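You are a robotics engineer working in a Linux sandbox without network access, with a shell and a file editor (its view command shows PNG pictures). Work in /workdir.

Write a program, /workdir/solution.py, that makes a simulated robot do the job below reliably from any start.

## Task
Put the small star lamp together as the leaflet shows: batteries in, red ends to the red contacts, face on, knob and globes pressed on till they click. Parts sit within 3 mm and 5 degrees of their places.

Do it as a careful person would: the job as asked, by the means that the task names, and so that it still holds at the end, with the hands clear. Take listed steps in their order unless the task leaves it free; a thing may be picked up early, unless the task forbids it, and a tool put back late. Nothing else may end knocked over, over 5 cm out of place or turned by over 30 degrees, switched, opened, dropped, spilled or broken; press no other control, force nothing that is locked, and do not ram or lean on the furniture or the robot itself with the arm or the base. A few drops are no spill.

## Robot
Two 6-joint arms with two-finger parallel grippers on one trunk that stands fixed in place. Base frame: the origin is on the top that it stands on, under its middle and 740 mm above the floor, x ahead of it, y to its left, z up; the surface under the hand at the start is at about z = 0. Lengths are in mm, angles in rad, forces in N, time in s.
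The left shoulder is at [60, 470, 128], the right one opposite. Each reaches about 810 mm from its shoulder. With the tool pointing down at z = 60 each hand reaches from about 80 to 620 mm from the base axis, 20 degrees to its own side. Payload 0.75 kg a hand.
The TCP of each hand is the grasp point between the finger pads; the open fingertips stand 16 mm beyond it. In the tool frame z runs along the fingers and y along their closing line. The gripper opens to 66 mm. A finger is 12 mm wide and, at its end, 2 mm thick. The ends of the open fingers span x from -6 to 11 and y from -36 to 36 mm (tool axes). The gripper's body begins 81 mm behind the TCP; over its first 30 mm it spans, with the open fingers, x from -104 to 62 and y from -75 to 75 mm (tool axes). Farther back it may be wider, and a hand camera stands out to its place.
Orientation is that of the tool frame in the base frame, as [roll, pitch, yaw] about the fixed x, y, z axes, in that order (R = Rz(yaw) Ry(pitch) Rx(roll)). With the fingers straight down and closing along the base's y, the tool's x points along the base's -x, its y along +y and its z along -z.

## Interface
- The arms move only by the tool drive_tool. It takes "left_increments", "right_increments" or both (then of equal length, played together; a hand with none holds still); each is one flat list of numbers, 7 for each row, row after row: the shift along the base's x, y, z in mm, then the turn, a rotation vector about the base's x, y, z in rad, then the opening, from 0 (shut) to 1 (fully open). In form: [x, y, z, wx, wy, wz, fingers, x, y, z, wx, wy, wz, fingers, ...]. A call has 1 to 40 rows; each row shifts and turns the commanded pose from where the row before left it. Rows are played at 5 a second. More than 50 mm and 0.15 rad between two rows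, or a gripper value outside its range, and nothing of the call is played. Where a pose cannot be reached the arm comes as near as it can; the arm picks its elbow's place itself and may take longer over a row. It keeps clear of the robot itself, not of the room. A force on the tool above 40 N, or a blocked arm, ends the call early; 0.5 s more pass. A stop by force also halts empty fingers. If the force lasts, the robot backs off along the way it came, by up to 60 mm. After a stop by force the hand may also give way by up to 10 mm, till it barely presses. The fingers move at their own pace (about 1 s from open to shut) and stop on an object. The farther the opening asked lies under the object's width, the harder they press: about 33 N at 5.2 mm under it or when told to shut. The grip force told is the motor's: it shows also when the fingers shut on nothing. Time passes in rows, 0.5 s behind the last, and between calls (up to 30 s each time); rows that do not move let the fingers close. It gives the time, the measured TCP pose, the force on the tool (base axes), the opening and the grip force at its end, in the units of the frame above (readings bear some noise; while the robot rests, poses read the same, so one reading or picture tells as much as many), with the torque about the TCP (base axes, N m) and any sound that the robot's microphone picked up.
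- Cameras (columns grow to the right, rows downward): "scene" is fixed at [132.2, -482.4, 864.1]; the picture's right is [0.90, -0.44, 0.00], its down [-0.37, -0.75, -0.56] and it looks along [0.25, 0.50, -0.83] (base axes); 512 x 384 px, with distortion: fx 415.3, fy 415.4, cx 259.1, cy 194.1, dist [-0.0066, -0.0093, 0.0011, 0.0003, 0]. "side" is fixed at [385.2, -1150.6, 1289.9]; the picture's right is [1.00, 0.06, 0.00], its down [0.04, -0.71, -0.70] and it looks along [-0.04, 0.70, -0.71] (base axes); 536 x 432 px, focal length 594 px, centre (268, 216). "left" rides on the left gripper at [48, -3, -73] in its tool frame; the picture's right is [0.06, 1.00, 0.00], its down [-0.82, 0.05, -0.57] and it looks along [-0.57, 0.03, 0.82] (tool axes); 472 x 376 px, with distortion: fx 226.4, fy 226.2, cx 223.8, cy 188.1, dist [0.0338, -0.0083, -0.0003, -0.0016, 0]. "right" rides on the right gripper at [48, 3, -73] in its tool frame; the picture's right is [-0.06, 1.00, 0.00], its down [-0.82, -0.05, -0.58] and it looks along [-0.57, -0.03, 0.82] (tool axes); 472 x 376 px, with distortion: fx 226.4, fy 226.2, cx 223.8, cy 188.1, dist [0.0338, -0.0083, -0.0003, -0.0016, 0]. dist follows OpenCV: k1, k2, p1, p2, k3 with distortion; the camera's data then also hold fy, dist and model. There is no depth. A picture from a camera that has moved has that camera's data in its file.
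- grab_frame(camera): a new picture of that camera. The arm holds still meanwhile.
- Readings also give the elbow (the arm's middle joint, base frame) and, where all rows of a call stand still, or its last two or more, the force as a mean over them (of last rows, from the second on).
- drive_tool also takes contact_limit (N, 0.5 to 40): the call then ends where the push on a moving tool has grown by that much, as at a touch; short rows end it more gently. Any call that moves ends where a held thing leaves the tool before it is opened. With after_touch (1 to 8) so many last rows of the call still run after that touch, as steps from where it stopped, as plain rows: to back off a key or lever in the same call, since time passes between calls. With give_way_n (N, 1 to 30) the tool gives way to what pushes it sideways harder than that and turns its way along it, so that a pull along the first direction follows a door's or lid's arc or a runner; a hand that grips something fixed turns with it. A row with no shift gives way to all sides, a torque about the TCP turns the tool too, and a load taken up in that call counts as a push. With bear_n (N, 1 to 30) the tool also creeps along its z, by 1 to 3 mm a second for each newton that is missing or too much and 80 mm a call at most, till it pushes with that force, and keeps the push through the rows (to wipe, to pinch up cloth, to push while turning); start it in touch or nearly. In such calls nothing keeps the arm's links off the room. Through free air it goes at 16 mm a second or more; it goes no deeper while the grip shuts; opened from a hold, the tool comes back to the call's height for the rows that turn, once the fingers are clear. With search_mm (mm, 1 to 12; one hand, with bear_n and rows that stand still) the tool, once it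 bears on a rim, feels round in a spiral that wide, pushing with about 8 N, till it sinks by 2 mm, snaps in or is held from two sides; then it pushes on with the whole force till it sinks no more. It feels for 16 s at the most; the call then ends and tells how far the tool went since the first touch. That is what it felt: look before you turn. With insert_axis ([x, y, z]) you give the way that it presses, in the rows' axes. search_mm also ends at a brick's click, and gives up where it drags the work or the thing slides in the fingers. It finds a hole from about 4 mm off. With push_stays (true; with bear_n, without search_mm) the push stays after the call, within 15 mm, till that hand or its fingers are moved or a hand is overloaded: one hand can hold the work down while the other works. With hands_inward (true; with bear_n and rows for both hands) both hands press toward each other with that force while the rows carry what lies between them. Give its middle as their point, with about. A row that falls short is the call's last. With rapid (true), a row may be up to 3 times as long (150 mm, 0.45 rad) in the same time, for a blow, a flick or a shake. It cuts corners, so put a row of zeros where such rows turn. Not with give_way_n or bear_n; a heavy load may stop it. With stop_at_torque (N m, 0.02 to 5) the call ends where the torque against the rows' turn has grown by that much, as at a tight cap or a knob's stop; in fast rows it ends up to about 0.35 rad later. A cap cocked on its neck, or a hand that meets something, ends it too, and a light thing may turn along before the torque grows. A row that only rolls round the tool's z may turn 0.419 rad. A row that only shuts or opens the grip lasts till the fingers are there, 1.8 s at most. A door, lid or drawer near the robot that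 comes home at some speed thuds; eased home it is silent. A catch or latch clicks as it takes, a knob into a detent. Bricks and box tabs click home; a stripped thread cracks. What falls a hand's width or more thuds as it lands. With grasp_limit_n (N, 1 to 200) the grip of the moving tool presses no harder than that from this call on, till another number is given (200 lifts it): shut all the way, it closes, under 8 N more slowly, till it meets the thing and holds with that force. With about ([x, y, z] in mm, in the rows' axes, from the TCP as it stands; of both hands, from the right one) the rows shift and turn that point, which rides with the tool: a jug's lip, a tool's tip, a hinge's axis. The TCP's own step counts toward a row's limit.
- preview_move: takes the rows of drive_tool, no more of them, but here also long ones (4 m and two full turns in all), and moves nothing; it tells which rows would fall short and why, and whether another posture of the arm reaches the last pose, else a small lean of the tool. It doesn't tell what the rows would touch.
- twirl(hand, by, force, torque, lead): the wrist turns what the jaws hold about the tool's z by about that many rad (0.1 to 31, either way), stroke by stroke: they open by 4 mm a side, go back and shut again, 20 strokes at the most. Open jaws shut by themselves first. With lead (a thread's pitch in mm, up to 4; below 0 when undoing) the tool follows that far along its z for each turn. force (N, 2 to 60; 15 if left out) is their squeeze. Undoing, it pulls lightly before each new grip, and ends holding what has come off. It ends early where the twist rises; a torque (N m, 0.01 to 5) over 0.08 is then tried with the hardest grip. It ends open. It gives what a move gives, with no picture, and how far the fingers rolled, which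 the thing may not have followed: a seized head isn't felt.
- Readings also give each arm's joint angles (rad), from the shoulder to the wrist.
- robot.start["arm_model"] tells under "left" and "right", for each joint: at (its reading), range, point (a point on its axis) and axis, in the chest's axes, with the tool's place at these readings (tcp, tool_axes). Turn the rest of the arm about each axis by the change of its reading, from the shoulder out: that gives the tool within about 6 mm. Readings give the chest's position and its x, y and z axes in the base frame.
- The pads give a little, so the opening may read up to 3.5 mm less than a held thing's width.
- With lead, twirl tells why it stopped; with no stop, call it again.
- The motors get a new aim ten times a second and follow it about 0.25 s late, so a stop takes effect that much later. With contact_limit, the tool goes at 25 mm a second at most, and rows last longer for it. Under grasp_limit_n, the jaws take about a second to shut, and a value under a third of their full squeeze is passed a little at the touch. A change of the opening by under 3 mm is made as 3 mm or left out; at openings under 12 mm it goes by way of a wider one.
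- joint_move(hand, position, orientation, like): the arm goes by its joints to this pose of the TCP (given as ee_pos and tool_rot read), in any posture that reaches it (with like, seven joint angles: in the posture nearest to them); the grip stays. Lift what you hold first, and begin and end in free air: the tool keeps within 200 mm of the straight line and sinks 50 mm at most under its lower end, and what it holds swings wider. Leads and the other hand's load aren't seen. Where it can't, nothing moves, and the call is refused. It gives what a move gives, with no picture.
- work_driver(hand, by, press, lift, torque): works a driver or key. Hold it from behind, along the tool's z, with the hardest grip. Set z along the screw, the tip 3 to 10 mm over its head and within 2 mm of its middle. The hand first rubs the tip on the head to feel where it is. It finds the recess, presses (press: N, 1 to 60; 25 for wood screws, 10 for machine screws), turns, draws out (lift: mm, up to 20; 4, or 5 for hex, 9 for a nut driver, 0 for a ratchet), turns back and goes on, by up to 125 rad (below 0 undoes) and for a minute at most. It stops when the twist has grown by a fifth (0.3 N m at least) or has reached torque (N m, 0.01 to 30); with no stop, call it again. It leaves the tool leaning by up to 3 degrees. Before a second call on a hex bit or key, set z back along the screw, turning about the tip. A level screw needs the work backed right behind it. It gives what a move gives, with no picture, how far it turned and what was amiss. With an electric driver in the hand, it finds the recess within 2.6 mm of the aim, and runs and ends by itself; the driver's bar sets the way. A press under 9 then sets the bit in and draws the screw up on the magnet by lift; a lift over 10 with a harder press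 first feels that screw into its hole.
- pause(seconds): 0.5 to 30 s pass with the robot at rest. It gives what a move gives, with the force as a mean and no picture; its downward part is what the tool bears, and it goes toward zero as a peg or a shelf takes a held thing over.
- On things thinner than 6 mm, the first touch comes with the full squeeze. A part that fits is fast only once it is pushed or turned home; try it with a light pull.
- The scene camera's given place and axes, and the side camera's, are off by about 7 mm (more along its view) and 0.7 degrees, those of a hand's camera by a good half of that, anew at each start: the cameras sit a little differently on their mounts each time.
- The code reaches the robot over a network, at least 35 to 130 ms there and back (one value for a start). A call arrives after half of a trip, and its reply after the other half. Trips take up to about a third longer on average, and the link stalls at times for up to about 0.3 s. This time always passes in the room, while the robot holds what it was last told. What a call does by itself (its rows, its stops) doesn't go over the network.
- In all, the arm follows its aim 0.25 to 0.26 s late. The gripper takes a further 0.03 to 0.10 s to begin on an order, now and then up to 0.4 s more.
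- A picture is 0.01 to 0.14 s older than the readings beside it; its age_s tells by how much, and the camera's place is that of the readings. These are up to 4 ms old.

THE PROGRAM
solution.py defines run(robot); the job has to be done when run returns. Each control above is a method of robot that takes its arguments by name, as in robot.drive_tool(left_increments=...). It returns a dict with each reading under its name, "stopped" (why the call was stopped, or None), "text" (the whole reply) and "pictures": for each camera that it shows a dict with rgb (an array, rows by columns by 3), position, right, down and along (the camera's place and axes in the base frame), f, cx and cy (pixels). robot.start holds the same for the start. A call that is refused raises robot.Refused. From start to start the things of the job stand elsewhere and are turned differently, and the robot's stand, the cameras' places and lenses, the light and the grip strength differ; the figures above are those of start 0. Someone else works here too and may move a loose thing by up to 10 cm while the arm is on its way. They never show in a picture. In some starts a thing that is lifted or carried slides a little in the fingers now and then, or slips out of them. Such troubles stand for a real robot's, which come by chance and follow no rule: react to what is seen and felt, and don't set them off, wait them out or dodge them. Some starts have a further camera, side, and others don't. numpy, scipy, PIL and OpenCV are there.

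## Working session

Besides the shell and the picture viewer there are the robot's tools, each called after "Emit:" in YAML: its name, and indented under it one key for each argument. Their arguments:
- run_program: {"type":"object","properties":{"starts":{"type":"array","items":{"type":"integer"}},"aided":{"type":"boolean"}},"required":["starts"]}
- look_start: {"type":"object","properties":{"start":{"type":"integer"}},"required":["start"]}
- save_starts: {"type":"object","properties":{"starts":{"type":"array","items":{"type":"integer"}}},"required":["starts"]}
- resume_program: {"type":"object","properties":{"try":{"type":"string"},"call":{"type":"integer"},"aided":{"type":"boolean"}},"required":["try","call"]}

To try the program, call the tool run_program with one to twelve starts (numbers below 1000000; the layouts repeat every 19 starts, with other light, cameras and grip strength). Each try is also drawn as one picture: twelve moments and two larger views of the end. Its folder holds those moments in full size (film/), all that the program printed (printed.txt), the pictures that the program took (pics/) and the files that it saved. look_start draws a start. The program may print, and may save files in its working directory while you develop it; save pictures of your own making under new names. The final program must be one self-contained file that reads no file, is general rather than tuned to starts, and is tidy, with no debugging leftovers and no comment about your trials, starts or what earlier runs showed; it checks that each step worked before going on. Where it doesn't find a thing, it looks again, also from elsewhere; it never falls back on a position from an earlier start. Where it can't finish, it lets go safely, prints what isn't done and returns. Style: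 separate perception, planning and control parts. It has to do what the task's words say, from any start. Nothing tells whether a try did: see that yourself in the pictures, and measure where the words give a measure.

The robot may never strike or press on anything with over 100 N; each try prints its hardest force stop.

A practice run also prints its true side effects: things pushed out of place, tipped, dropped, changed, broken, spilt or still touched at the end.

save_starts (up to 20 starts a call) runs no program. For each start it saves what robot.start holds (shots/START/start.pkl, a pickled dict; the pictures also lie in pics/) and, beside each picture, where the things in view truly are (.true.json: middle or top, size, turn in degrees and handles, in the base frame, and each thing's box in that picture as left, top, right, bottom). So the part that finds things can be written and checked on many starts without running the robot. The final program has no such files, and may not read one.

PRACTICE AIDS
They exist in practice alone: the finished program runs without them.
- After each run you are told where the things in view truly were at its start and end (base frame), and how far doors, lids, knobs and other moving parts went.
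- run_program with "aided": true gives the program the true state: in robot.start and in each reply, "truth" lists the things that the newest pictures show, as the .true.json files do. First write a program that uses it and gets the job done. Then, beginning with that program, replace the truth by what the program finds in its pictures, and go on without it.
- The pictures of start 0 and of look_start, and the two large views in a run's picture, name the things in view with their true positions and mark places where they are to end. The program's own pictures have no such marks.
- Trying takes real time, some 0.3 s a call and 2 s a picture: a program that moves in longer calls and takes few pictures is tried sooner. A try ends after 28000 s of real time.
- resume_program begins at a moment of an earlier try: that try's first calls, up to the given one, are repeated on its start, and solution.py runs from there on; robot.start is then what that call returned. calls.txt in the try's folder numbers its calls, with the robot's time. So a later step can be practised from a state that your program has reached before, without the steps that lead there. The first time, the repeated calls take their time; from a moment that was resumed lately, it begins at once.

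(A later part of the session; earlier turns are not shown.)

Emit:
run_program:
  starts: [135,119,120,121,122,124,125]

```text
start 135: the program ran to its end; ended at 1066 s after 640 calls; force stops 0; side effects: none; picture: runs/032_start135/film.png
truly, at the start (base frame, mm): star face plate middle [348.0, 253.0, 10.0], turned -54.0 degrees; battery middle [555.0, -253.0, 7.0], turned -38.0 degrees; battery middle [306.0, -208.0, 7.0], turned -144.0 degrees; lamp globe middle [272.0, -309.0, 13.0], turned -47.0 degrees; lamp globe middle [148.0, -227.0, 13.0], turned -96.0 degrees; lamp globe middle [89.0, -174.0, 13.0], turned -97.0 degrees; lamp globe middle [202.0, -277.0, 13.0], turned -101.0 degrees; lamp globe middle [528.0, -363.0, 13.0], turned 135.0 degrees; lamp globe middle [326.0, -279.0, 17.0], turned 116.0 degrees; dimmer knob middle [491.0, -188.0, 7.0], turned -62.0 degrees; star lamp case middle [315.0, -30.0, 29.0], turned -90.0 degrees; cinnamon tin middle [308.0, -385.0, 43.0], turned -124.0 degrees; mace tin middle [308.0, -465.0, 43.0], turned -90.0 degrees; poppy seeds tin middle [388.0, -385.0, 43.0], turned -107.0 degrees; cloves tin middle [228.0, -385.0, 43.0], turned -56.0 degrees; thyme tin middle [388.0, -465.0, 43.0], turned -73.0 degrees
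truly, at the end (base frame, mm): star face plate middle [314.0, -35.0, 40.0], turned -89.0 degrees; battery middle [280.0, -35.0, 17.0], turned -89.0 degrees; battery middle [322.0, -35.0, 17.0], turned -88.0 degrees; lamp globe middle [240.0, -81.0, 68.0], turned 96.0 degrees; lamp globe middle [377.0, -34.0, 68.0], turned 56.0 degrees; lamp globe middle [301.0, -35.0, 68.0], turned 103.0 degrees; lamp globe middle [326.0, -107.0, 68.0], turned 45.0 degrees; lamp globe middle [324.0, 37.0, 68.0], turned -45.0 degrees; lamp globe middle [239.0, 9.0, 68.0], turned 117.0 degrees; dimmer knob middle [258.0, -36.0, 45.0], turned -179.0 degrees; mace tin middle [308.0, -465.0, 43.0], turned -90.0 degrees; cinnamon tin middle [308.0, -385.0, 43.0], turned -124.0 degrees; thyme tin middle [388.0, -465.0, 43.0], turned -73.0 degrees; poppy seeds tin middle [388.0, -385.0, 43.0], turned -107.0 degrees; salt mill head middle [323.0, 455.0, 20.0], turned 90.0 degrees; pepper mill barrel middle [358.0, 540.0, 46.0], turned 90.0 degrees
204 the left arm was stopped: stopped in row 3 (left hand): the held thing left the tool; the commanded pose is now the measured one
640 the lamp is together
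calls 640 pics 153 cpu 105 real 805 MB 419

start 119: the program ran to its end; ended at 998 s after 649 calls; force stops 0; side effects: none; picture: runs/032_start119/film.png
truly, at the start (base frame, mm): star face plate middle [286.0, 348.0, 10.0], turned -93.0 degrees; battery middle [109.0, -89.0, 7.0], turned -57.0 degrees; battery middle [503.0, -143.0, 7.0], turned 82.0 degrees; lamp globe middle [221.0, -147.0, 13.0], turned -168.0 degrees; lamp globe middle [141.0, -146.0, 13.0], turned 84.0 degrees; lamp globe middle [5.0, -108.0, 13.0], turned -58.0 degrees; lamp globe middle [278.0, -195.0, 13.0], turned 84.0 degrees; lamp globe middle [332.0, -96.0, 13.0], turned 42.0 degrees; lamp globe middle [538.0, -224.0, 13.0], turned -28.0 degrees; dimmer knob middle [476.0, -265.0, 7.0], turned -167.0 degrees; star lamp case middle [315.0, 70.0, 29.0], turned -90.0 degrees; leaflet middle [572.0, 116.0, 133.0], turned -87.0 degrees; cinnamon tin middle [308.0, -285.0, 43.0], turned -124.0 degrees; poppy seeds tin middle [388.0, -285.0, 43.0], turned -107.0 degrees; cloves tin middle [228.0, -285.0, 43.0], turned -56.0 degrees; battery card middle [426.0, -155.0, 6.0], turned -90.0 degrees
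truly, at the end (base frame, mm): star face plate middle [314.0, 69.0, 40.0], turned -90.0 degrees; battery middle [322.0, 69.0, 17.0], turned -89.0 degrees; battery middle [280.0, 69.0, 17.0], turned -91.0 degrees; lamp globe middle [240.0, 113.0, 68.0], turned -119.0 degrees; lamp globe middle [240.0, 24.0, 68.0], turned 106.0 degrees; lamp globe middle [325.0, -4.0, 68.0], turned -28.0 degrees; lamp globe middle [377.0, 69.0, 68.0], turned -137.0 degrees; lamp globe middle [301.0, 69.0, 68.0], turned 165.0 degrees; lamp globe middle [325.0, 141.0, 68.0], turned -119.0 degrees; dimmer knob middle [258.0, 69.0, 45.0], turned 14.0 degrees; mace tin middle [308.0, -365.0, 43.0], turned -90.0 degrees; thyme tin middle [388.0, -365.0, 43.0], turned -73.0 degrees; paprika tin middle [228.0, -365.0, 43.0], turned -107.0 degrees; short divider middle [395.0, -514.0, 27.0], turned -90.0 degrees; salt mill head middle [323.0, 555.0, 20.0], turned 90.0 degrees; cinnamon tin middle [308.0, -285.0, 43.0], turned -124.0 degrees
649 the lamp is together
calls 649 pics 152 cpu 101 real 759 MB 417

start 120: the program ran to its end; ended at 1067 s after 669 calls; force stops 0; side effects: none; picture: runs/032_start120/film.png
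truly, at the start (base frame, mm): star face plate middle [314.0, 252.0, 10.0], turned 2.0 degrees; battery middle [455.0, -280.0, 7.0], turned 175.0 degrees; battery middle [517.0, -336.0, 7.0], turned 97.0 degrees; lamp globe middle [140.0, -185.0, 13.0], turned 147.0 degrees; lamp globe middle [262.0, -294.0, 13.0], turned 112.0 degrees; lamp globe middle [256.0, -199.0, 13.0], turned 95.0 degrees; lamp globe middle [111.0, -252.0, 13.0], turned 32.0 degrees; lamp globe middle [340.0, -242.0, 13.0], turned -138.0 degrees; lamp globe middle [541.0, -273.0, 13.0], turned -151.0 degrees; dimmer knob middle [195.0, -179.0, 7.0], turned 62.0 degrees; poppy seeds tin middle [388.0, -385.0, 43.0], turned -107.0 degrees; pepper mill barrel middle [358.0, 540.0, 46.0], turned 90.0 degrees; cinnamon tin middle [308.0, -385.0, 43.0], turned -124.0 degrees; thyme tin middle [388.0, -465.0, 43.0], turned -73.0 degrees; mace tin middle [308.0, -465.0, 43.0], turned -90.0 degrees; salt mill head middle [323.0, 455.0, 20.0], turned 90.0 degrees
truly, at the end (base frame, mm): star face plate middle [314.0, -35.0, 40.0], turned -91.0 degrees; battery middle [323.0, -34.0, 17.0], turned -90.0 degrees; battery middle [281.0, -34.0, 17.0], turned -92.0 degrees; lamp globe middle [378.0, -35.0, 68.0], turned 74.0 degrees; lamp globe middle [325.0, -106.0, 68.0], turned 13.0 degrees; lamp globe middle [302.0, -34.0, 68.0], turned -87.0 degrees; lamp globe middle [325.0, 38.0, 68.0], turned 106.0 degrees; lamp globe middle [240.0, -78.0, 68.0], turned 59.0 degrees; lamp globe middle [240.0, 11.0, 68.0], turned -105.0 degrees; dimmer knob middle [259.0, -34.0, 45.0], turned 61.0 degrees; mace tin middle [308.0, -465.0, 43.0], turned -90.0 degrees; cinnamon tin middle [308.0, -385.0, 43.0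], turned -124.0 degrees; thyme tin middle [388.0, -465.0, 43.0], turned -73.0 degrees; poppy seeds tin middle [388.0, -385.0, 43.0], turned -107.0 degrees; paprika tin middle [228.0, -465.0, 43.0], turned -107.0 degrees; salt mill head middle [323.0, 455.0, 20.0], turned 90.0 degrees
324 a globe doesn't lie as it did
669 the lamp is together
calls 669 pics 163 cpu 109 real 805 MB 412

start 121: the program ran to its end; ended at 1090 s after 669 calls; force stops 0; side effects: none; picture: runs/032_start121/film.png
truly, at the start (base frame, mm): star face plate middle [262.0, 252.0, 10.0], turned -60.0 degrees; battery middle [221.0, -297.0, 7.0], turned -140.0 degrees; battery middle [493.0, -217.0, 7.0], turned -28.0 degrees; lamp globe middle [241.0, -227.0, 13.0], turned -152.0 degrees; lamp globe middle [339.0, -319.0, 13.0], turned -94.0 degrees; lamp globe middle [87.0, -170.0, 13.0], turned -31.0 degrees; lamp globe middle [6.0, -269.0, 13.0], turned -166.0 degrees; lamp globe middle [120.0, -233.0, 13.0], turned -17.0 degrees; lamp globe middle [323.0, -185.0, 13.0], turned -70.0 degrees; dimmer knob middle [509.0, -294.0, 7.0], turned 157.0 degrees; star lamp case middle [315.0, -30.0, 29.0], turned -90.0 degrees; cinnamon tin middle [308.0, -385.0, 43.0], turned -124.0 degrees; mace tin middle [308.0, -465.0, 43.0], turned -90.0 degrees; poppy seeds tin middle [388.0, -385.0, 43.0], turned -107.0 degrees; thyme tin middle [388.0, -465.0, 43.0], turned -73.0 degrees; cloves tin middle [228.0, -385.0, 43.0], turned -56.0 degrees
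truly, at the end (base frame, mm): star face plate middle [315.0, -35.0, 40.0], turned -90.0 degrees; battery middle [323.0, -34.0, 17.0], turned -90.0 degrees; battery middle [281.0, -35.0, 17.0], turned -89.0 degrees; lamp globe middle [378.0, -34.0, 68.0], turned 122.0 degrees; lamp globe middle [326.0, -107.0, 68.0], turned -45.0 degrees; lamp globe middle [240.0, 10.0, 68.0], turned -151.0 degrees; lamp globe middle [302.0, -34.0, 68.0], turned 60.0 degrees; lamp globe middle [241.0, -80.0, 68.0], turned 60.0 degrees; lamp globe middle [325.0, 38.0, 68.0], turned 134.0 degrees; dimmer knob middle [259.0, -35.0, 45.0], turned -168.0 degrees; mace tin middle [308.0, -465.0, 43.0], turned -90.0 degrees; cinnamon tin middle [307.0, -385.0, 43.0], turned -122.0 degrees; thyme tin middle [388.0, -465.0, 43.0], turned -73.0 degrees; poppy seeds tin middle [388.0, -385.0, 43.0], turned -107.0 degrees; salt mill head middle [323.0, 455.0, 20.0], turned 90.0 degrees; pepper mill barrel middle [358.0, 540.0, 46.0], turned 90.0 degrees
209 a knob doesn't lie as it did
669 the lamp is together
calls 669 pics 177 cpu 118 real 838 MB 414

start 122: the program ran to its end; ended at 1000 s after 636 calls; force stops 0; side effects: none; picture: runs/032_start122/film.png
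truly, at the start (base frame, mm): star face plate middle [201.0, 265.0, 10.0], turned -9.0 degrees; battery middle [522.0, -311.0, 7.0], turned 61.0 degrees; battery middle [365.0, -253.0, 11.0], turned 75.0 degrees; lamp globe middle [113.0, -193.0, 13.0], turned 73.0 degrees; lamp globe middle [288.0, -224.0, 13.0], turned 34.0 degrees; lamp globe middle [38.0, -274.0, 13.0], turned -49.0 degrees; lamp globe middle [212.0, -256.0, 13.0], turned 89.0 degrees; lamp globe middle [161.0, -261.0, 13.0], turned -28.0 degrees; lamp globe middle [460.0, -360.0, 13.0], turned 12.0 degrees; dimmer knob middle [386.0, -198.0, 7.0], turned 113.0 degrees; pepper mill barrel middle [358.0, 540.0, 46.0], turned 90.0 degrees; salt mill head middle [323.0, 455.0, 20.0], turned 90.0 degrees; knurled top nut middle [283.0, 545.0, 9.0], turned 90.0 degrees; mill spindle middle [373.0, 675.0, 79.0], turned -90.0 degrees; drive plate middle [218.0, 475.0, 6.0], turned 90.0 degrees; salt grinding ring middle [218.0, 550.0, 7.0], turned 90.0 degrees
truly, at the end (base frame, mm): star face plate middle [312.0, -30.0, 40.0], turned -88.0 degrees; battery middle [279.0, -31.0, 17.0], turned -87.0 degrees; battery middle [321.0, -30.0, 17.0], turned -88.0 degrees; lamp globe middle [300.0, -31.0, 68.0], turned 62.0 degrees; lamp globe middle [240.0, -77.0, 68.0], turned 47.0 degrees; lamp globe middle [326.0, -102.0, 68.0], turned 46.0 degrees; lamp globe middle [237.0, 12.0, 68.0], turned -117.0 degrees; lamp globe middle [376.0, -29.0, 68.0], turned 32.0 degrees; lamp globe middle [321.0, 42.0, 68.0], turned 119.0 degrees; dimmer knob middle [257.0, -32.0, 45.0], turned 132.0 degrees; mace tin middle [308.0, -465.0, 43.0], turned -90.0 degrees; cinnamon tin middle [308.0, -385.0, 43.0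], turned -124.0 degrees; thyme tin middle [388.0, -465.0, 43.0], turned -73.0 degrees; poppy seeds tin middle [388.0, -385.0, 43.0], turned -107.0 degrees; salt mill head middle [323.0, 455.0, 20.0], turned 90.0 degrees; pepper mill barrel middle [358.0, 540.0, 46.0], turned 90.0 degrees
636 the lamp is together
calls 636 pics 157 cpu 103 real 774 MB 421

start 124: the program ran to its end; ended at 950 s after 609 calls; force stops 0; side effects: none; picture: runs/032_start124/film.png
truly, at the start (base frame, mm): star face plate middle [291.0, 266.0, 10.0], turned -1.0 degrees; battery middle [218.0, -302.0, 7.0], turned 77.0 degrees; battery middle [465.0, -175.0, 7.0], turned -102.0 degrees; lamp globe middle [96.0, -180.0, 13.0], turned -135.0 degrees; lamp globe middle [62.0, -236.0, 13.0], turned -116.0 degrees; lamp globe middle [249.0, -208.0, 13.0], turned 93.0 degrees; lamp globe middle [344.0, -222.0, 13.0], turned 62.0 degrees; lamp globe middle [176.0, -184.0, 13.0], turned -85.0 degrees; lamp globe middle [494.0, -334.0, 13.0], turned 137.0 degrees; dimmer knob middle [554.0, -219.0, 7.0], turned 107.0 degrees; star lamp case middle [315.0, -30.0, 29.0], turned -90.0 degrees; cinnamon tin middle [308.0, -385.0, 43.0], turned -124.0 degrees; poppy seeds tin middle [388.0, -385.0, 43.0], turned -107.0 degrees; cloves tin middle [228.0, -385.0, 43.0], turned -56.0 degrees; leaflet middle [627.0, 20.0, 133.0], turned -90.0 degrees; battery card middle [426.0, -255.0, 6.0], turned -90.0 degrees
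truly, at the end (base frame, mm): star face plate middle [314.0, -36.0, 40.0], turned -90.0 degrees; battery middle [322.0, -35.0, 17.0], turned -89.0 degrees; battery middle [280.0, -36.0, 17.0], turned -91.0 degrees; lamp globe middle [301.0, -36.0, 68.0], turned 105.0 degrees; lamp globe middle [239.0, -80.0, 68.0], turned -17.0 degrees; lamp globe middle [377.0, -35.0, 68.0], turned 50.0 degrees; lamp globe middle [239.0, 9.0, 68.0], turned 95.0 degrees; lamp globe middle [324.0, -108.0, 68.0], turned 74.0 degrees; lamp globe middle [324.0, 37.0, 68.0], turned -30.0 degrees; dimmer knob middle [258.0, -36.0, 45.0], turned -104.0 degrees; mace tin middle [308.0, -465.0, 43.0], turned -90.0 degrees; cinnamon tin middle [308.0, -385.0, 43.0], turned -124.0 degrees; thyme tin middle [388.0, -465.0, 43.0], turned -73.0 degrees; poppy seeds tin middle [388.0, -385.0, 43.0], turned -107.0 degrees; salt mill head middle [323.0, 455.0, 20.0], turned 90.0 degrees; pepper mill barrel middle [358.0, 540.0, 46.0], turned 90.0 degrees
230 the right arm was stopped: out of reach
609 the lamp is together
calls 609 pics 153 cpu 98 real 739 MB 417

start 125: the program ran to its end; ended at 1083 s after 689 calls; force stops 0; side effects: none; picture: runs/032_start125/film.png
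truly, at the start (base frame, mm): star face plate middle [341.0, 259.0, 10.0], turned 84.0 degrees; battery middle [99.0, -253.0, 7.0], turned 83.0 degrees; battery middle [332.0, -320.0, 7.0], turned -1.0 degrees; lamp globe middle [257.0, -307.0, 13.0], turned -92.0 degrees; lamp globe middle [287.0, -195.0, 13.0], turned 16.0 degrees; lamp globe middle [413.0, -182.0, 13.0], turned -89.0 degrees; lamp globe middle [537.0, -284.0, 13.0], turned -44.0 degrees; lamp globe middle [468.0, -183.0, 13.0], turned 62.0 degrees; lamp globe middle [318.0, -260.0, 13.0], turned -139.0 degrees; dimmer knob middle [144.0, -192.0, 7.0], turned -75.0 degrees; pepper mill barrel middle [358.0, 540.0, 46.0], turned 90.0 degrees; salt mill head middle [323.0, 455.0, 20.0], turned 90.0 degrees; knurled top nut middle [283.0, 545.0, 9.0], turned 90.0 degrees; mill spindle middle [373.0, 675.0, 79.0], turned -90.0 degrees; drive plate middle [218.0, 475.0, 6.0], turned 90.0 degrees; salt grinding ring middle [218.0, 550.0, 7.0], turned 90.0 degrees
truly, at the end (base frame, mm): star face plate middle [313.0, -38.0, 40.0], turned -90.0 degrees; battery middle [322.0, -37.0, 17.0], turned -90.0 degrees; battery middle [280.0, -37.0, 17.0], turned -91.0 degrees; lamp globe middle [240.0, 8.0, 68.0], turned 75.0 degrees; lamp globe middle [377.0, -38.0, 68.0], turned 96.0 degrees; lamp globe middle [324.0, -110.0, 68.0], turned 90.0 degrees; lamp globe middle [239.0, -82.0, 68.0], turned 92.0 degrees; lamp globe middle [325.0, 35.0, 68.0], turned -47.0 degrees; lamp globe middle [301.0, -37.0, 68.0], turned 86.0 degrees; dimmer knob middle [258.0, -37.0, 45.0], turned -88.0 degrees; mace tin middle [308.0, -465.0, 43.0], turned -90.0 degrees; cinnamon tin middle [308.0, -385.0, 43.0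], turned -124.0 degrees; thyme tin middle [388.0, -465.0, 43.0], turned -73.0 degrees; poppy seeds tin middle [388.0, -385.0, 43.0], turned -107.0 degrees; salt mill head middle [323.0, 455.0, 20.0], turned 90.0 degrees; pepper mill barrel middle [358.0, 540.0, 46.0], turned 90.0 degrees
689 the lamp is together
calls 689 pics 176 cpu 114 real 814 MB 417
```

```bash
cd /workdir && ls && ls runs | tail -20 && wc -l src/*.py && cat ctx.sh
```

```text
__pycache__
a1.py
a2.py
a3.py
a4.py
a5.py
a6.py
build.py
ctx.sh
d6.py
d6_0.pkl
d6_1.pkl
d6_11.pkl
d6_13.pkl
d6_15.pkl
d6_16.pkl
d6_17.pkl
d6_18.pkl
d6_2.pkl
d6_5.pkl
d6_6.pkl
d6_8.pkl
dev.py
devrun.py
drops.py
ed1.py
final_028.py
job_0.pkl
job_1.pkl
job_12.pkl
job_16.pkl
job_5.pkl
job_7.pkl
job_9.pkl
lamp.py
layouts.txt
mk.py
o1.txt
o2.txt
old
p1.py
p2.py
pics
pv.py
runs
rv.py
s1.py
s2.py
s3.py
s4.py
s5.py
s6.py
s7.py
s8.py
shots
solution.py
src
src_bak_019
src_bak_027
stage.py
start0
sub.py
t1.py
t2.py
t3.py
t3b.py
t4.py
t5.py
t6.py
t7.py
t8.py
t9.py
tools.py
u1.py
u2.py
u3.py
u4.py
u5.py
u6.py
v
w1.py
w2.py
w3.py
w4.py
x_settle.py
028_start112
028_start113
028_start114
029_start110
029_start111
030_start0
031_start115
031_start116
031_start117
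031_start118
031_start123
031_start129
031_start130
032_start119
032_start120
032_start121
032_start122
032_start124
032_start125
032_start135
   190 src/a_base.py
   232 src/b_shapes.py
   163 src/c_vision.py
    96 src/d_calibration.py
   397 src/e_find.py
   201 src/f_scene.py
   363 src/g_plan.py
   194 src/i_arm.py
   437 src/j_job.py
  2273 total
#!/bin/bash
# ctx.sh run from to
awk -v a=$2 -v b=$3 '$1>=a && $1<=b' runs/$1/trace.txt | grep -v "hand loose\|lamp \[\|measure\|sight" | cut -c1-${4:-170}
```

```bash
cd /workdir && cat src/j_job.py
```

```text
# ======================================================================
# Control: the job
# ======================================================================

@dataclass
class Load:
    """A part in a hand."""
    part: Part          # as it lay before
    grip: Grip
    held: Pose          # in the tool frame
    seen: Pose          # the same as one picture tells it, with that picture's bias


class Job:
    ORDER = ("battery", "face", "knob", "globe")
    WORK_RADIUS = 450       # round the case; what lies farther off belongs to other work
    # Where a hand looks from at first: ahead, out to its own side, and how many degrees inward.
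    LOOKOUTS = ((300, 60, 0), (270, -10, 45), (300, 130, -30), (190, 100, 30), (380, 200, 60), (300, 300, 0))

    def __init__(self, robot):
        self.arms = [Arm(robot, side) for side in ("right", "left")]
        self.scene = Scene([arm.kin.shoulder for arm in self.arms])
        self.planner = Planner(self.scene, self.arms)
        self.load = None
        self.clues = []         # places and radii within which something has to be looked for
        self.lamp_lost = False
        self.stumped = False    # whether no move was found among the parts as they are noted
        self.surveys = 0
        self.awaited = None     # the seat and the arm from which a click would come now

    # ---- getting about

    def go(self, arm, pose):
        load = (self.load.part, self.load.held) if self.load and self.load.grip.arm is arm else ()
        route = self.planner.route(arm, pose, *load)
        if route is None:
            raise Setback(f"the {arm.side} hand has no clear way")
        for q in route:
            arm.swing(q, 3 if q is route[-1] else 0)

    def park(self, arm):
        if np.linalg.norm(arm.pose.p - arm.parked.p) > 40:
            self.go(arm, arm.parked)

    def make_room_for(self, arm):
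        for other in self.arms:
            if other is not arm:
                self.park(other)

    def travel(self, arm, pose):
        self.make_room_for(arm)
        self.go(arm, pose)

    def look_from(self, arm, pose):
        self.travel(arm, pose)
        return arm.look()

    # ---- getting to know the scene

    def seek_case(self):
        """Looks about until one hand sees the case; returns that arm."""
        for x, y, yaw in self.LOOKOUTS:
            for arm in self.arms:
                side = np.sign(arm.kin.shoulder[1])
                lookout = Pose(np.array([x, side * y, 232]), tool_axes(-side * yaw * DEG, 5 * DEG))
                picture = self.look_from(arm, lookout)
                fit = find_star("case", [picture], picture.pose.p, 300, rough=True)
                if fit:
                    arm.calibration.add_case(picture, fit)
                    self.scene.case = solve_calibrations([arm.calibration], fit.pose)
                    return arm
        raise Setback("the case wasn't found")

    def learn_from(self, arm, picture, calibrations):
        """Adds a view of the case to the calibrations; tells whether the case was found in it."""
        fit = sight_case(picture, self.scene.case)
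        if fit:
            arm.calibration.add_case(picture, fit)
            self.scene.case = solve_calibrations(calibrations, self.scene.case)
        return fit is not None

    def calibrate(self):
        """Learns from views of the case where each hand and camera truly is; returns those views."""
        scene, done, pictures = self.scene, [], {}
        for arm in self.arms:
            arm.calibration.sightings.clear()
        first = self.seek_case()
        scene.rebuild()
        for arm in sorted(self.arms, key=lambda arm: arm is not first):
            done.append(arm.calibration)
            pictures[arm], missed = [], []
            for pose in self.planner.views_of(arm, scene.case.p + 25 * Z, 9):
                pictures[arm].append(self.look_from(arm, pose))
                if not self.learn_from(arm, pictures[arm][-1], done):
                    missed.append(pictures[arm][-1])
            for picture in missed:
                self.learn_from(arm, arm.placed(picture), done)
            arm.calibration.add_fingers(pictures[arm])
            arm.calibration.weed(solve_calibrations(done, scene.case))
            if len(arm.calibration.sightings) < 7:
                raise Setback("the views of the case don't agree")
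            scene.case = solve_calibrations(done, scene.case)
            arm.mask_margin = 4
        pictures = [arm.placed(picture) for arm in pictures for picture in pictures[arm]]
        scene.seats = lamp_seats(pictures, scene.case)
        return pictures

    def survey(self, centre, radius, pictures=()):
        """Looks over the table round a point, and notes the lamp and the loose parts as they lie now."""
        scene, pictures = self.scene, list(pictures)
        for picture in pictures:
            scene.room.carve(picture)
        scene.rebuild()
        views = self.planner.survey_views(centre, radius, pictures, self.surveys)
        for arm in sorted(views, key=lambda arm: -np.linalg.norm(arm.pose.p - arm.parked.p)):
            for pose in views[arm]:
                pictures.append(self.look_from(arm, pose))
                scene.room.carve(pictures[-1])
        self.surveys += 1
        if self.surveys > 1 and apart(centre, scene.case.p) < radius:
            self.lamp_lost |= not scene.follow_lamp(best_views(pictures, scene.case.p, 100, 3))
        if self.lamp_lost:
            fit = find_star("lamp" if scene.closed else "case", pictures, centre, radius)
            if fit:
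                scene.case, self.lamp_lost = level_pose(*fit.pose.p[:2], fit.pose.yaw), False
        scene.card = find_card(pictures, centre, radius) or scene.card
        scene.note(scene.find_loose(pictures, centre, radius),
                   [part for part in scene.parts if apart(part.pose.p, centre) < radius - 15])
        scene.rebuild()

    def follow_lamp(self, picture):
        if not self.scene.follow_lamp([picture]):
            self.lamp_lost = True
            raise Setback("the lamp isn't where it was")

    def follow_load(self, picture):
        """Notes how the held part has slid in the fingers, if it has."""
        load = self.load
        step = slide_in_hand(picture, load.grip.arm.pose, load.part.kind, load.seen)
        load.held, load.seen = load.held.nudged(step), load.seen.nudged(step)

    # ---- taking and leaving parts

    def confirm(self, part, picture):
        """The part as the picture shows it, provided that it lies as noted."""
        seen = track(part, picture)
        axis = X if part.kind == "face" else KINDS[part.kind].axis
        if seen and apart(seen.pose.p, part.pose.p) < 7 and (seen.pose.R @ axis) @ (part.pose.R @ axis) > 0.96:
            return seen
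        self.scene.parts.remove(part)
        self.clues.append((seen.pose.p, 60) if seen else (part.pose.p, 150))
        raise Setback(f"a {part.kind} doesn't lie as it did")

    def pick(self, part, grip):
        arm, tool = grip.arm, grip.tool
        arm.grip = grip.opening / FULL_OPENING
        seen = self.confirm(part, self.look_from(arm, tool.backed(FAR)))
        for back in (NEAR, 16, 0):
            tool, part.pose = seen.pose @ part.pose.inv() @ tool, seen.pose
            arm.slide(tool.backed(back))
            if back:
                picture = arm.look()
                seen = measure(part, [picture], (2, 2, 0.15), (8, 4))
                if seen.score < LEAST_SCORE and seen.outline < CLEAR_OUTLINE:
                    seen = self.confirm(part, picture)
        arm.settle(tool, along=0.7)
        if arm.pose.p[2] > tool.p[2] + 4.5:
            arm.ease()
            self.clues.append((part.pose.p, 60))
            raise Setback(f"the fingers can't get down beside a {part.kind}")
        arm.set_fingers(0)
        if abs(arm.width - grip.width) > 3:
            self.scene.parts.remove(part)
            self.clues.append((part.pose.p, 100))
            arm.set_fingers(grip.opening)
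            raise Setback(f"the fingers missed a {part.kind}")
        picture = arm.look()
        held = arm.pose.inv() @ tool @ grip.held
        held = held.shifted(-held.p[1] * Y)
        fitted, share = in_hand(picture, arm.pose, part.kind, held, loose=False)
        held = fitted if share > 0.5 else held
        self.load = Load(part, grip, held, in_hand(picture, arm.pose, part.kind, held, loose=True)[0])
        self.scene.parts.remove(part)
        arm.slide(arm.pose.shifted(LIFT * Z), hold=0)

    def aim_for(self, goal):
        """The tool's pose that brings the held part to a goal."""
        load = self.load
        return tool_for(load.part.kind, load.held, goal, goal.R @ load.grip.held.R.T)

    def let_go(self, opening, back=NEAR):
        arm = self.load.grip.arm
        self.load = None
        arm.set_fingers(opening)
        arm.slide(arm.pose.backed(back))

    def set_down(self, goal):
        part, grip = self.load.part, self.load.grip
        self.follow_load(self.look_from(grip.arm, self.aim_for(goal).shifted(LIFT * Z)))
        tool = self.aim_for(goal)
        grip.arm.slide(tool.shifted(12 * Z))
        grip.arm.slide(tool.shifted(1.5 * Z), stride=5)
        grip.arm.settle(tool.shifted(1.0 * Z), across=3, along=0.7)
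        left = grip.arm.pose @ self.load.held
        self.scene.parts.append(Part(part.kind, goal.shifted((left.p - goal.p) * [1, 1, 0])))
        self.let_go(grip.opening)

    # ---- putting parts into their seats

    def line_up(self, own, heights, offset):
        """Brings the held part over its seat, own in the case's frame; returns the tool's pose at home."""
        arm, kind = self.load.grip.arm, self.load.part.kind
        for height in heights:
            arm.slide(self.aim_for(self.scene.case @ own).shifted(height * Z))
            picture = arm.look()
            self.follow_load(picture)
            part = arm.pose @ self.load.held
            self.follow_lamp(without_load(picture, kind, part))
            if kind == "globe" and height >= ARRIVAL and stray_brass(picture, part) > 0.75:
                raise Setback("a globe has turned in the fingers")
        tool = self.aim_for(self.scene.case @ own).shifted(offset)
        hover = tool.shifted((KINDS[kind].entry + 4.5) * Z)
        arm.slide(hover)
        arm.settle(hover)
        return tool

    def press_on_top(self, arm, seat, axes):
        """Presses a part home with the fingertips; tells whether it went in."""
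        opening, top = {"battery": (24, BATTERY_RADIUS), "knob": (8, KNOB_HALF), "globe": (10, 13)}[seat.kind]
        tool = grip_pose(self.scene.case(seat.pose.p + top * Z), axes, 0)
        arm.set_fingers(opening)
        arm.slide(tool.shifted(13 * Z))
        arm.settle(tool.shifted(13 * Z))
        arm.slide(tool.shifted((7 if seat.kind == "battery" else 3) * Z), stride=4)
        seat.presses += 1
        above = arm.press(tool.p[2], 30)
        arm.slide(arm.pose.shifted(NEAR * Z))
        return arm.snapped or (seat.kind == "battery" and above < 1.5)

    def press_again(self, move):
        arm, seat = move.grip.arm, move.seat
        self.scene.parts.remove(move.part)
        self.clues.append((move.goal.p, 110))
        self.follow_lamp(self.look_from(arm, move.grip.tool.shifted(NEAR * Z)))
        arm.snapped, self.awaited = False, (seat, arm)
        if not self.press_on_top(arm, seat, move.grip.tool.R):
            raise Setback(f"a {seat.kind} didn't click")
        seat.filled, self.awaited = True, None
        self.clues.pop()

    def seat_battery(self, seat, tool):
        """Lays the battery on its holder's clips, lets go, and presses it in from above."""
        arm, rest = self.load.grip.arm, KINDS["battery"].entry
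        laid = tool.shifted((rest - 1) * Z)
        arm.slide(laid, stride=3)
        arm.settle(laid, across=1.2, along=1.5, tries=2)
        if arm.pose.p[2] > laid.p[2] + 3 and apart(arm.pose.p, laid.p) > 1.2:      # it has met the holder's end
            return False
        arm.ease()
        self.let_go(60, 30)
        expected = Part("battery", (self.scene.case @ seat.pose).shifted(rest * Z))
        seen = measure(expected, [arm.look()], (2, 2, 1.2), (8, 4))
        lies_right = seen.score > LEAST_SCORE and apart(seen.pose.p, expected.pose.p) < 5
        if not (arm.snapped or lies_right and self.press_on_top(arm, seat, tool.R)):
            self.clues.append((expected.pose.p, 130))
            raise Setback("a battery didn't go into its holder")
        return True

    def seat_face(self, seat, tool):
        arm = self.load.grip.arm
        for height in (21, 10, -2):
            arm.slide(tool.shifted(height * Z), stride=4)
            if arm.pose.p[2] > tool.p[2] + height + 5:
                break
        if arm.pose.p[2] < tool.p[2] + 12 and arm.pose.p[2] > tool.p[2] + 1.5:
            arm.press(tool.p[2], 15)
        if arm.pose.p[2] > tool.p[2] + 2:
            return False
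        seat.filled = True
        self.let_go(self.load.grip.opening, FAR)
        self.follow_lamp(arm.look())
        return True

    def seat_on_post(self, seat, tool):
        """Presses a knob or a globe on with the grip that it is held in."""
        arm = self.load.grip.arm
        arm.slide(tool.shifted(3 * Z), stride=2.5)
        if arm.press(tool.p[2], 15) > 4.5 and not arm.snapped:
            return False
        self.let_go(self.load.grip.opening)
        if not (arm.snapped or self.press_on_top(arm, seat, tool.R)):
            self.scene.parts.append(Part(seat.kind, (self.scene.case @ seat.pose).shifted(Z)))
            raise Setback(f"a {seat.kind} didn't click")
        return True

    def insert(self, seat, goal):
        arm, own = self.load.grip.arm, self.scene.case.inv() @ goal
        finish = {"battery": self.seat_battery, "face": self.seat_face}.get(seat.kind, self.seat_on_post)
        heights = [ARRIVAL, KINDS[seat.kind].entry + 16]
        self.travel(arm, self.aim_for(goal).shifted(ARRIVAL * Z))
        for attempt, offset in enumerate((0 * X, X, -X, Y, -Y) if seat.failures % 2 else (0 * X, 0 * X)):
            tool = self.line_up(own, heights[attempt > 0:], 2 * offset)
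            arm.snapped, seat.presses, self.awaited = False, 0, (seat, arm)
            if finish(seat, tool):
                seat.filled, self.awaited = True, None
                return
        seat.failures += 1
        raise Setback(f"a {seat.kind} wouldn't go on")

    def inspect(self, arm, pose):
        """Looks at the case before the face, once in the hand, hides it."""
        self.follow_lamp(self.look_from(arm, pose.shifted(ARRIVAL * Z)))

    # ---- the whole

    def choose(self, kind):
        """The next move for a part of this kind, after looking for whatever is missing."""
        scene = self.scene
        if self.lamp_lost:
            self.survey(scene.case.p, 230)
        while self.clues:
            self.survey(*self.clues.pop())
        if self.lamp_lost or self.stumped or not any(part.score > SURE_SCORE for part in scene.loose(kind)):
            self.survey(scene.case.p, self.WORK_RADIUS + 30 * min(self.surveys, 5))
            self.stumped = False
        if self.lamp_lost:
            raise Setback("the lamp wasn't found")
        for part in self.planner.easiest(scene.loose(kind)):
            for _ in range(4):
                move = self.planner.press_move(part) or self.planner.next_move(part)
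                if move is None:
                    break
                if self.is_playable(move):
                    return move
        self.stumped = True
        raise Setback(f"no {kind} was found that can be taken")

    def is_playable(self, move):
        """Asks the robot about a move's poses; one that it can't get to from its parking place is shunned."""
        def gets_to(tool):
            route = self.planner.route(arm, tool.backed(NEAR))
            return route is not None and arm.can_follow(route + [arm.joints_for(tool)])

        arm = move.grip.arm
        self.make_room_for(arm)
        for tool in move.tools:
            if not gets_to(tool):
                self.park(arm)
                if not gets_to(tool):
                    self.planner.shunned.append((tool, TOO_TIGHT))
                    return False
        return True

    def make(self, move):
        if move.press_only:
            return self.press_again(move)
        if move.seat and move.part.kind == "face":
            self.inspect(move.grip.arm, move.tools[1])
            move.goal = self.scene.case @ move.seat.pose
        self.pick(move.part, move.grip)
        return self.insert(move.seat, move.goal) if move.seat else self.set_down(move.goal)

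    def advance(self, kind):
        """Makes the next move; the poses of one that fails are less welcome from then on."""
        move = self.choose(kind)
        try:
            self.make(move)
        except Setback:
            self.planner.shunned += [(tool, FAILED) for tool in move.tools]
            raise

    def keep_what_clicked(self):
        (seat, arm), self.awaited = self.awaited or (None, None), None
        if seat and seat.kind != "face" and arm.snapped:
            seat.filled = True
            if self.load:
                self.let_go(self.load.grip.opening)

    def put_back(self):
        load = self.load
        if load and abs(load.grip.arm.width - load.grip.width) < 4:
            load.grip.arm.slide(load.grip.arm.pose.shifted(30 * Z))
            self.set_down(load.part.pose)
            self.clues.append((load.part.pose.p, 60))

    def draw_back(self):
        load, self.load = self.load, None
        if load:
            self.clues.append((load.grip.arm.pose.p, 190))
            load.grip.arm.set_fingers(load.grip.opening)
        for arm in self.arms:
            if arm.pose.p[2] < 90:
                arm.slide(arm.pose.backed(30))

    def recover(self):
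        """After a setback: frees the hands and takes them away from things."""
        for step in (self.keep_what_clicked, self.put_back, self.draw_back):
            try:
                step()
            except Setback as setback:
                print(setback)

    def persist(self, step, is_done, tries):
        """Repeats a step, recovering from setbacks, until its end is reached or the tries are used up."""
        in_a_row = 0
        while tries and in_a_row < 12 and not is_done():
            tries, in_a_row = tries - 1, in_a_row + 1
            try:
                step()
                in_a_row = 0
            except Setback as setback:
                print(setback)
                self.recover()
        return is_done()

    def get_to_know(self):
        pictures = self.calibrate()
        self.survey(self.scene.case.p, self.WORK_RADIUS, pictures)

    def run(self):
        scene = self.scene
        if self.persist(self.get_to_know, lambda: self.surveys > 0, 4):
            for kind in self.ORDER:
                if not self.persist(lambda: self.advance(kind), lambda: not scene.open_seats(kind),
                                    10 + 7 * len(scene.open_seats(kind))) and kind in ("battery", "face"):
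                    break
        for arm in self.arms:
            self.persist(lambda: (arm.set_fingers(FULL_OPENING), self.park(arm)),
                         lambda: arm.grip == 1 and np.linalg.norm(arm.pose.p - arm.parked.p) <= 40, 3)
        missing = [seat.kind for seat in scene.seats if not seat.filled] if scene.seats else self.ORDER
        print("not done: " + ", ".join(missing) if missing else "the lamp is together")


def run(robot):
    Job(robot).run()
```

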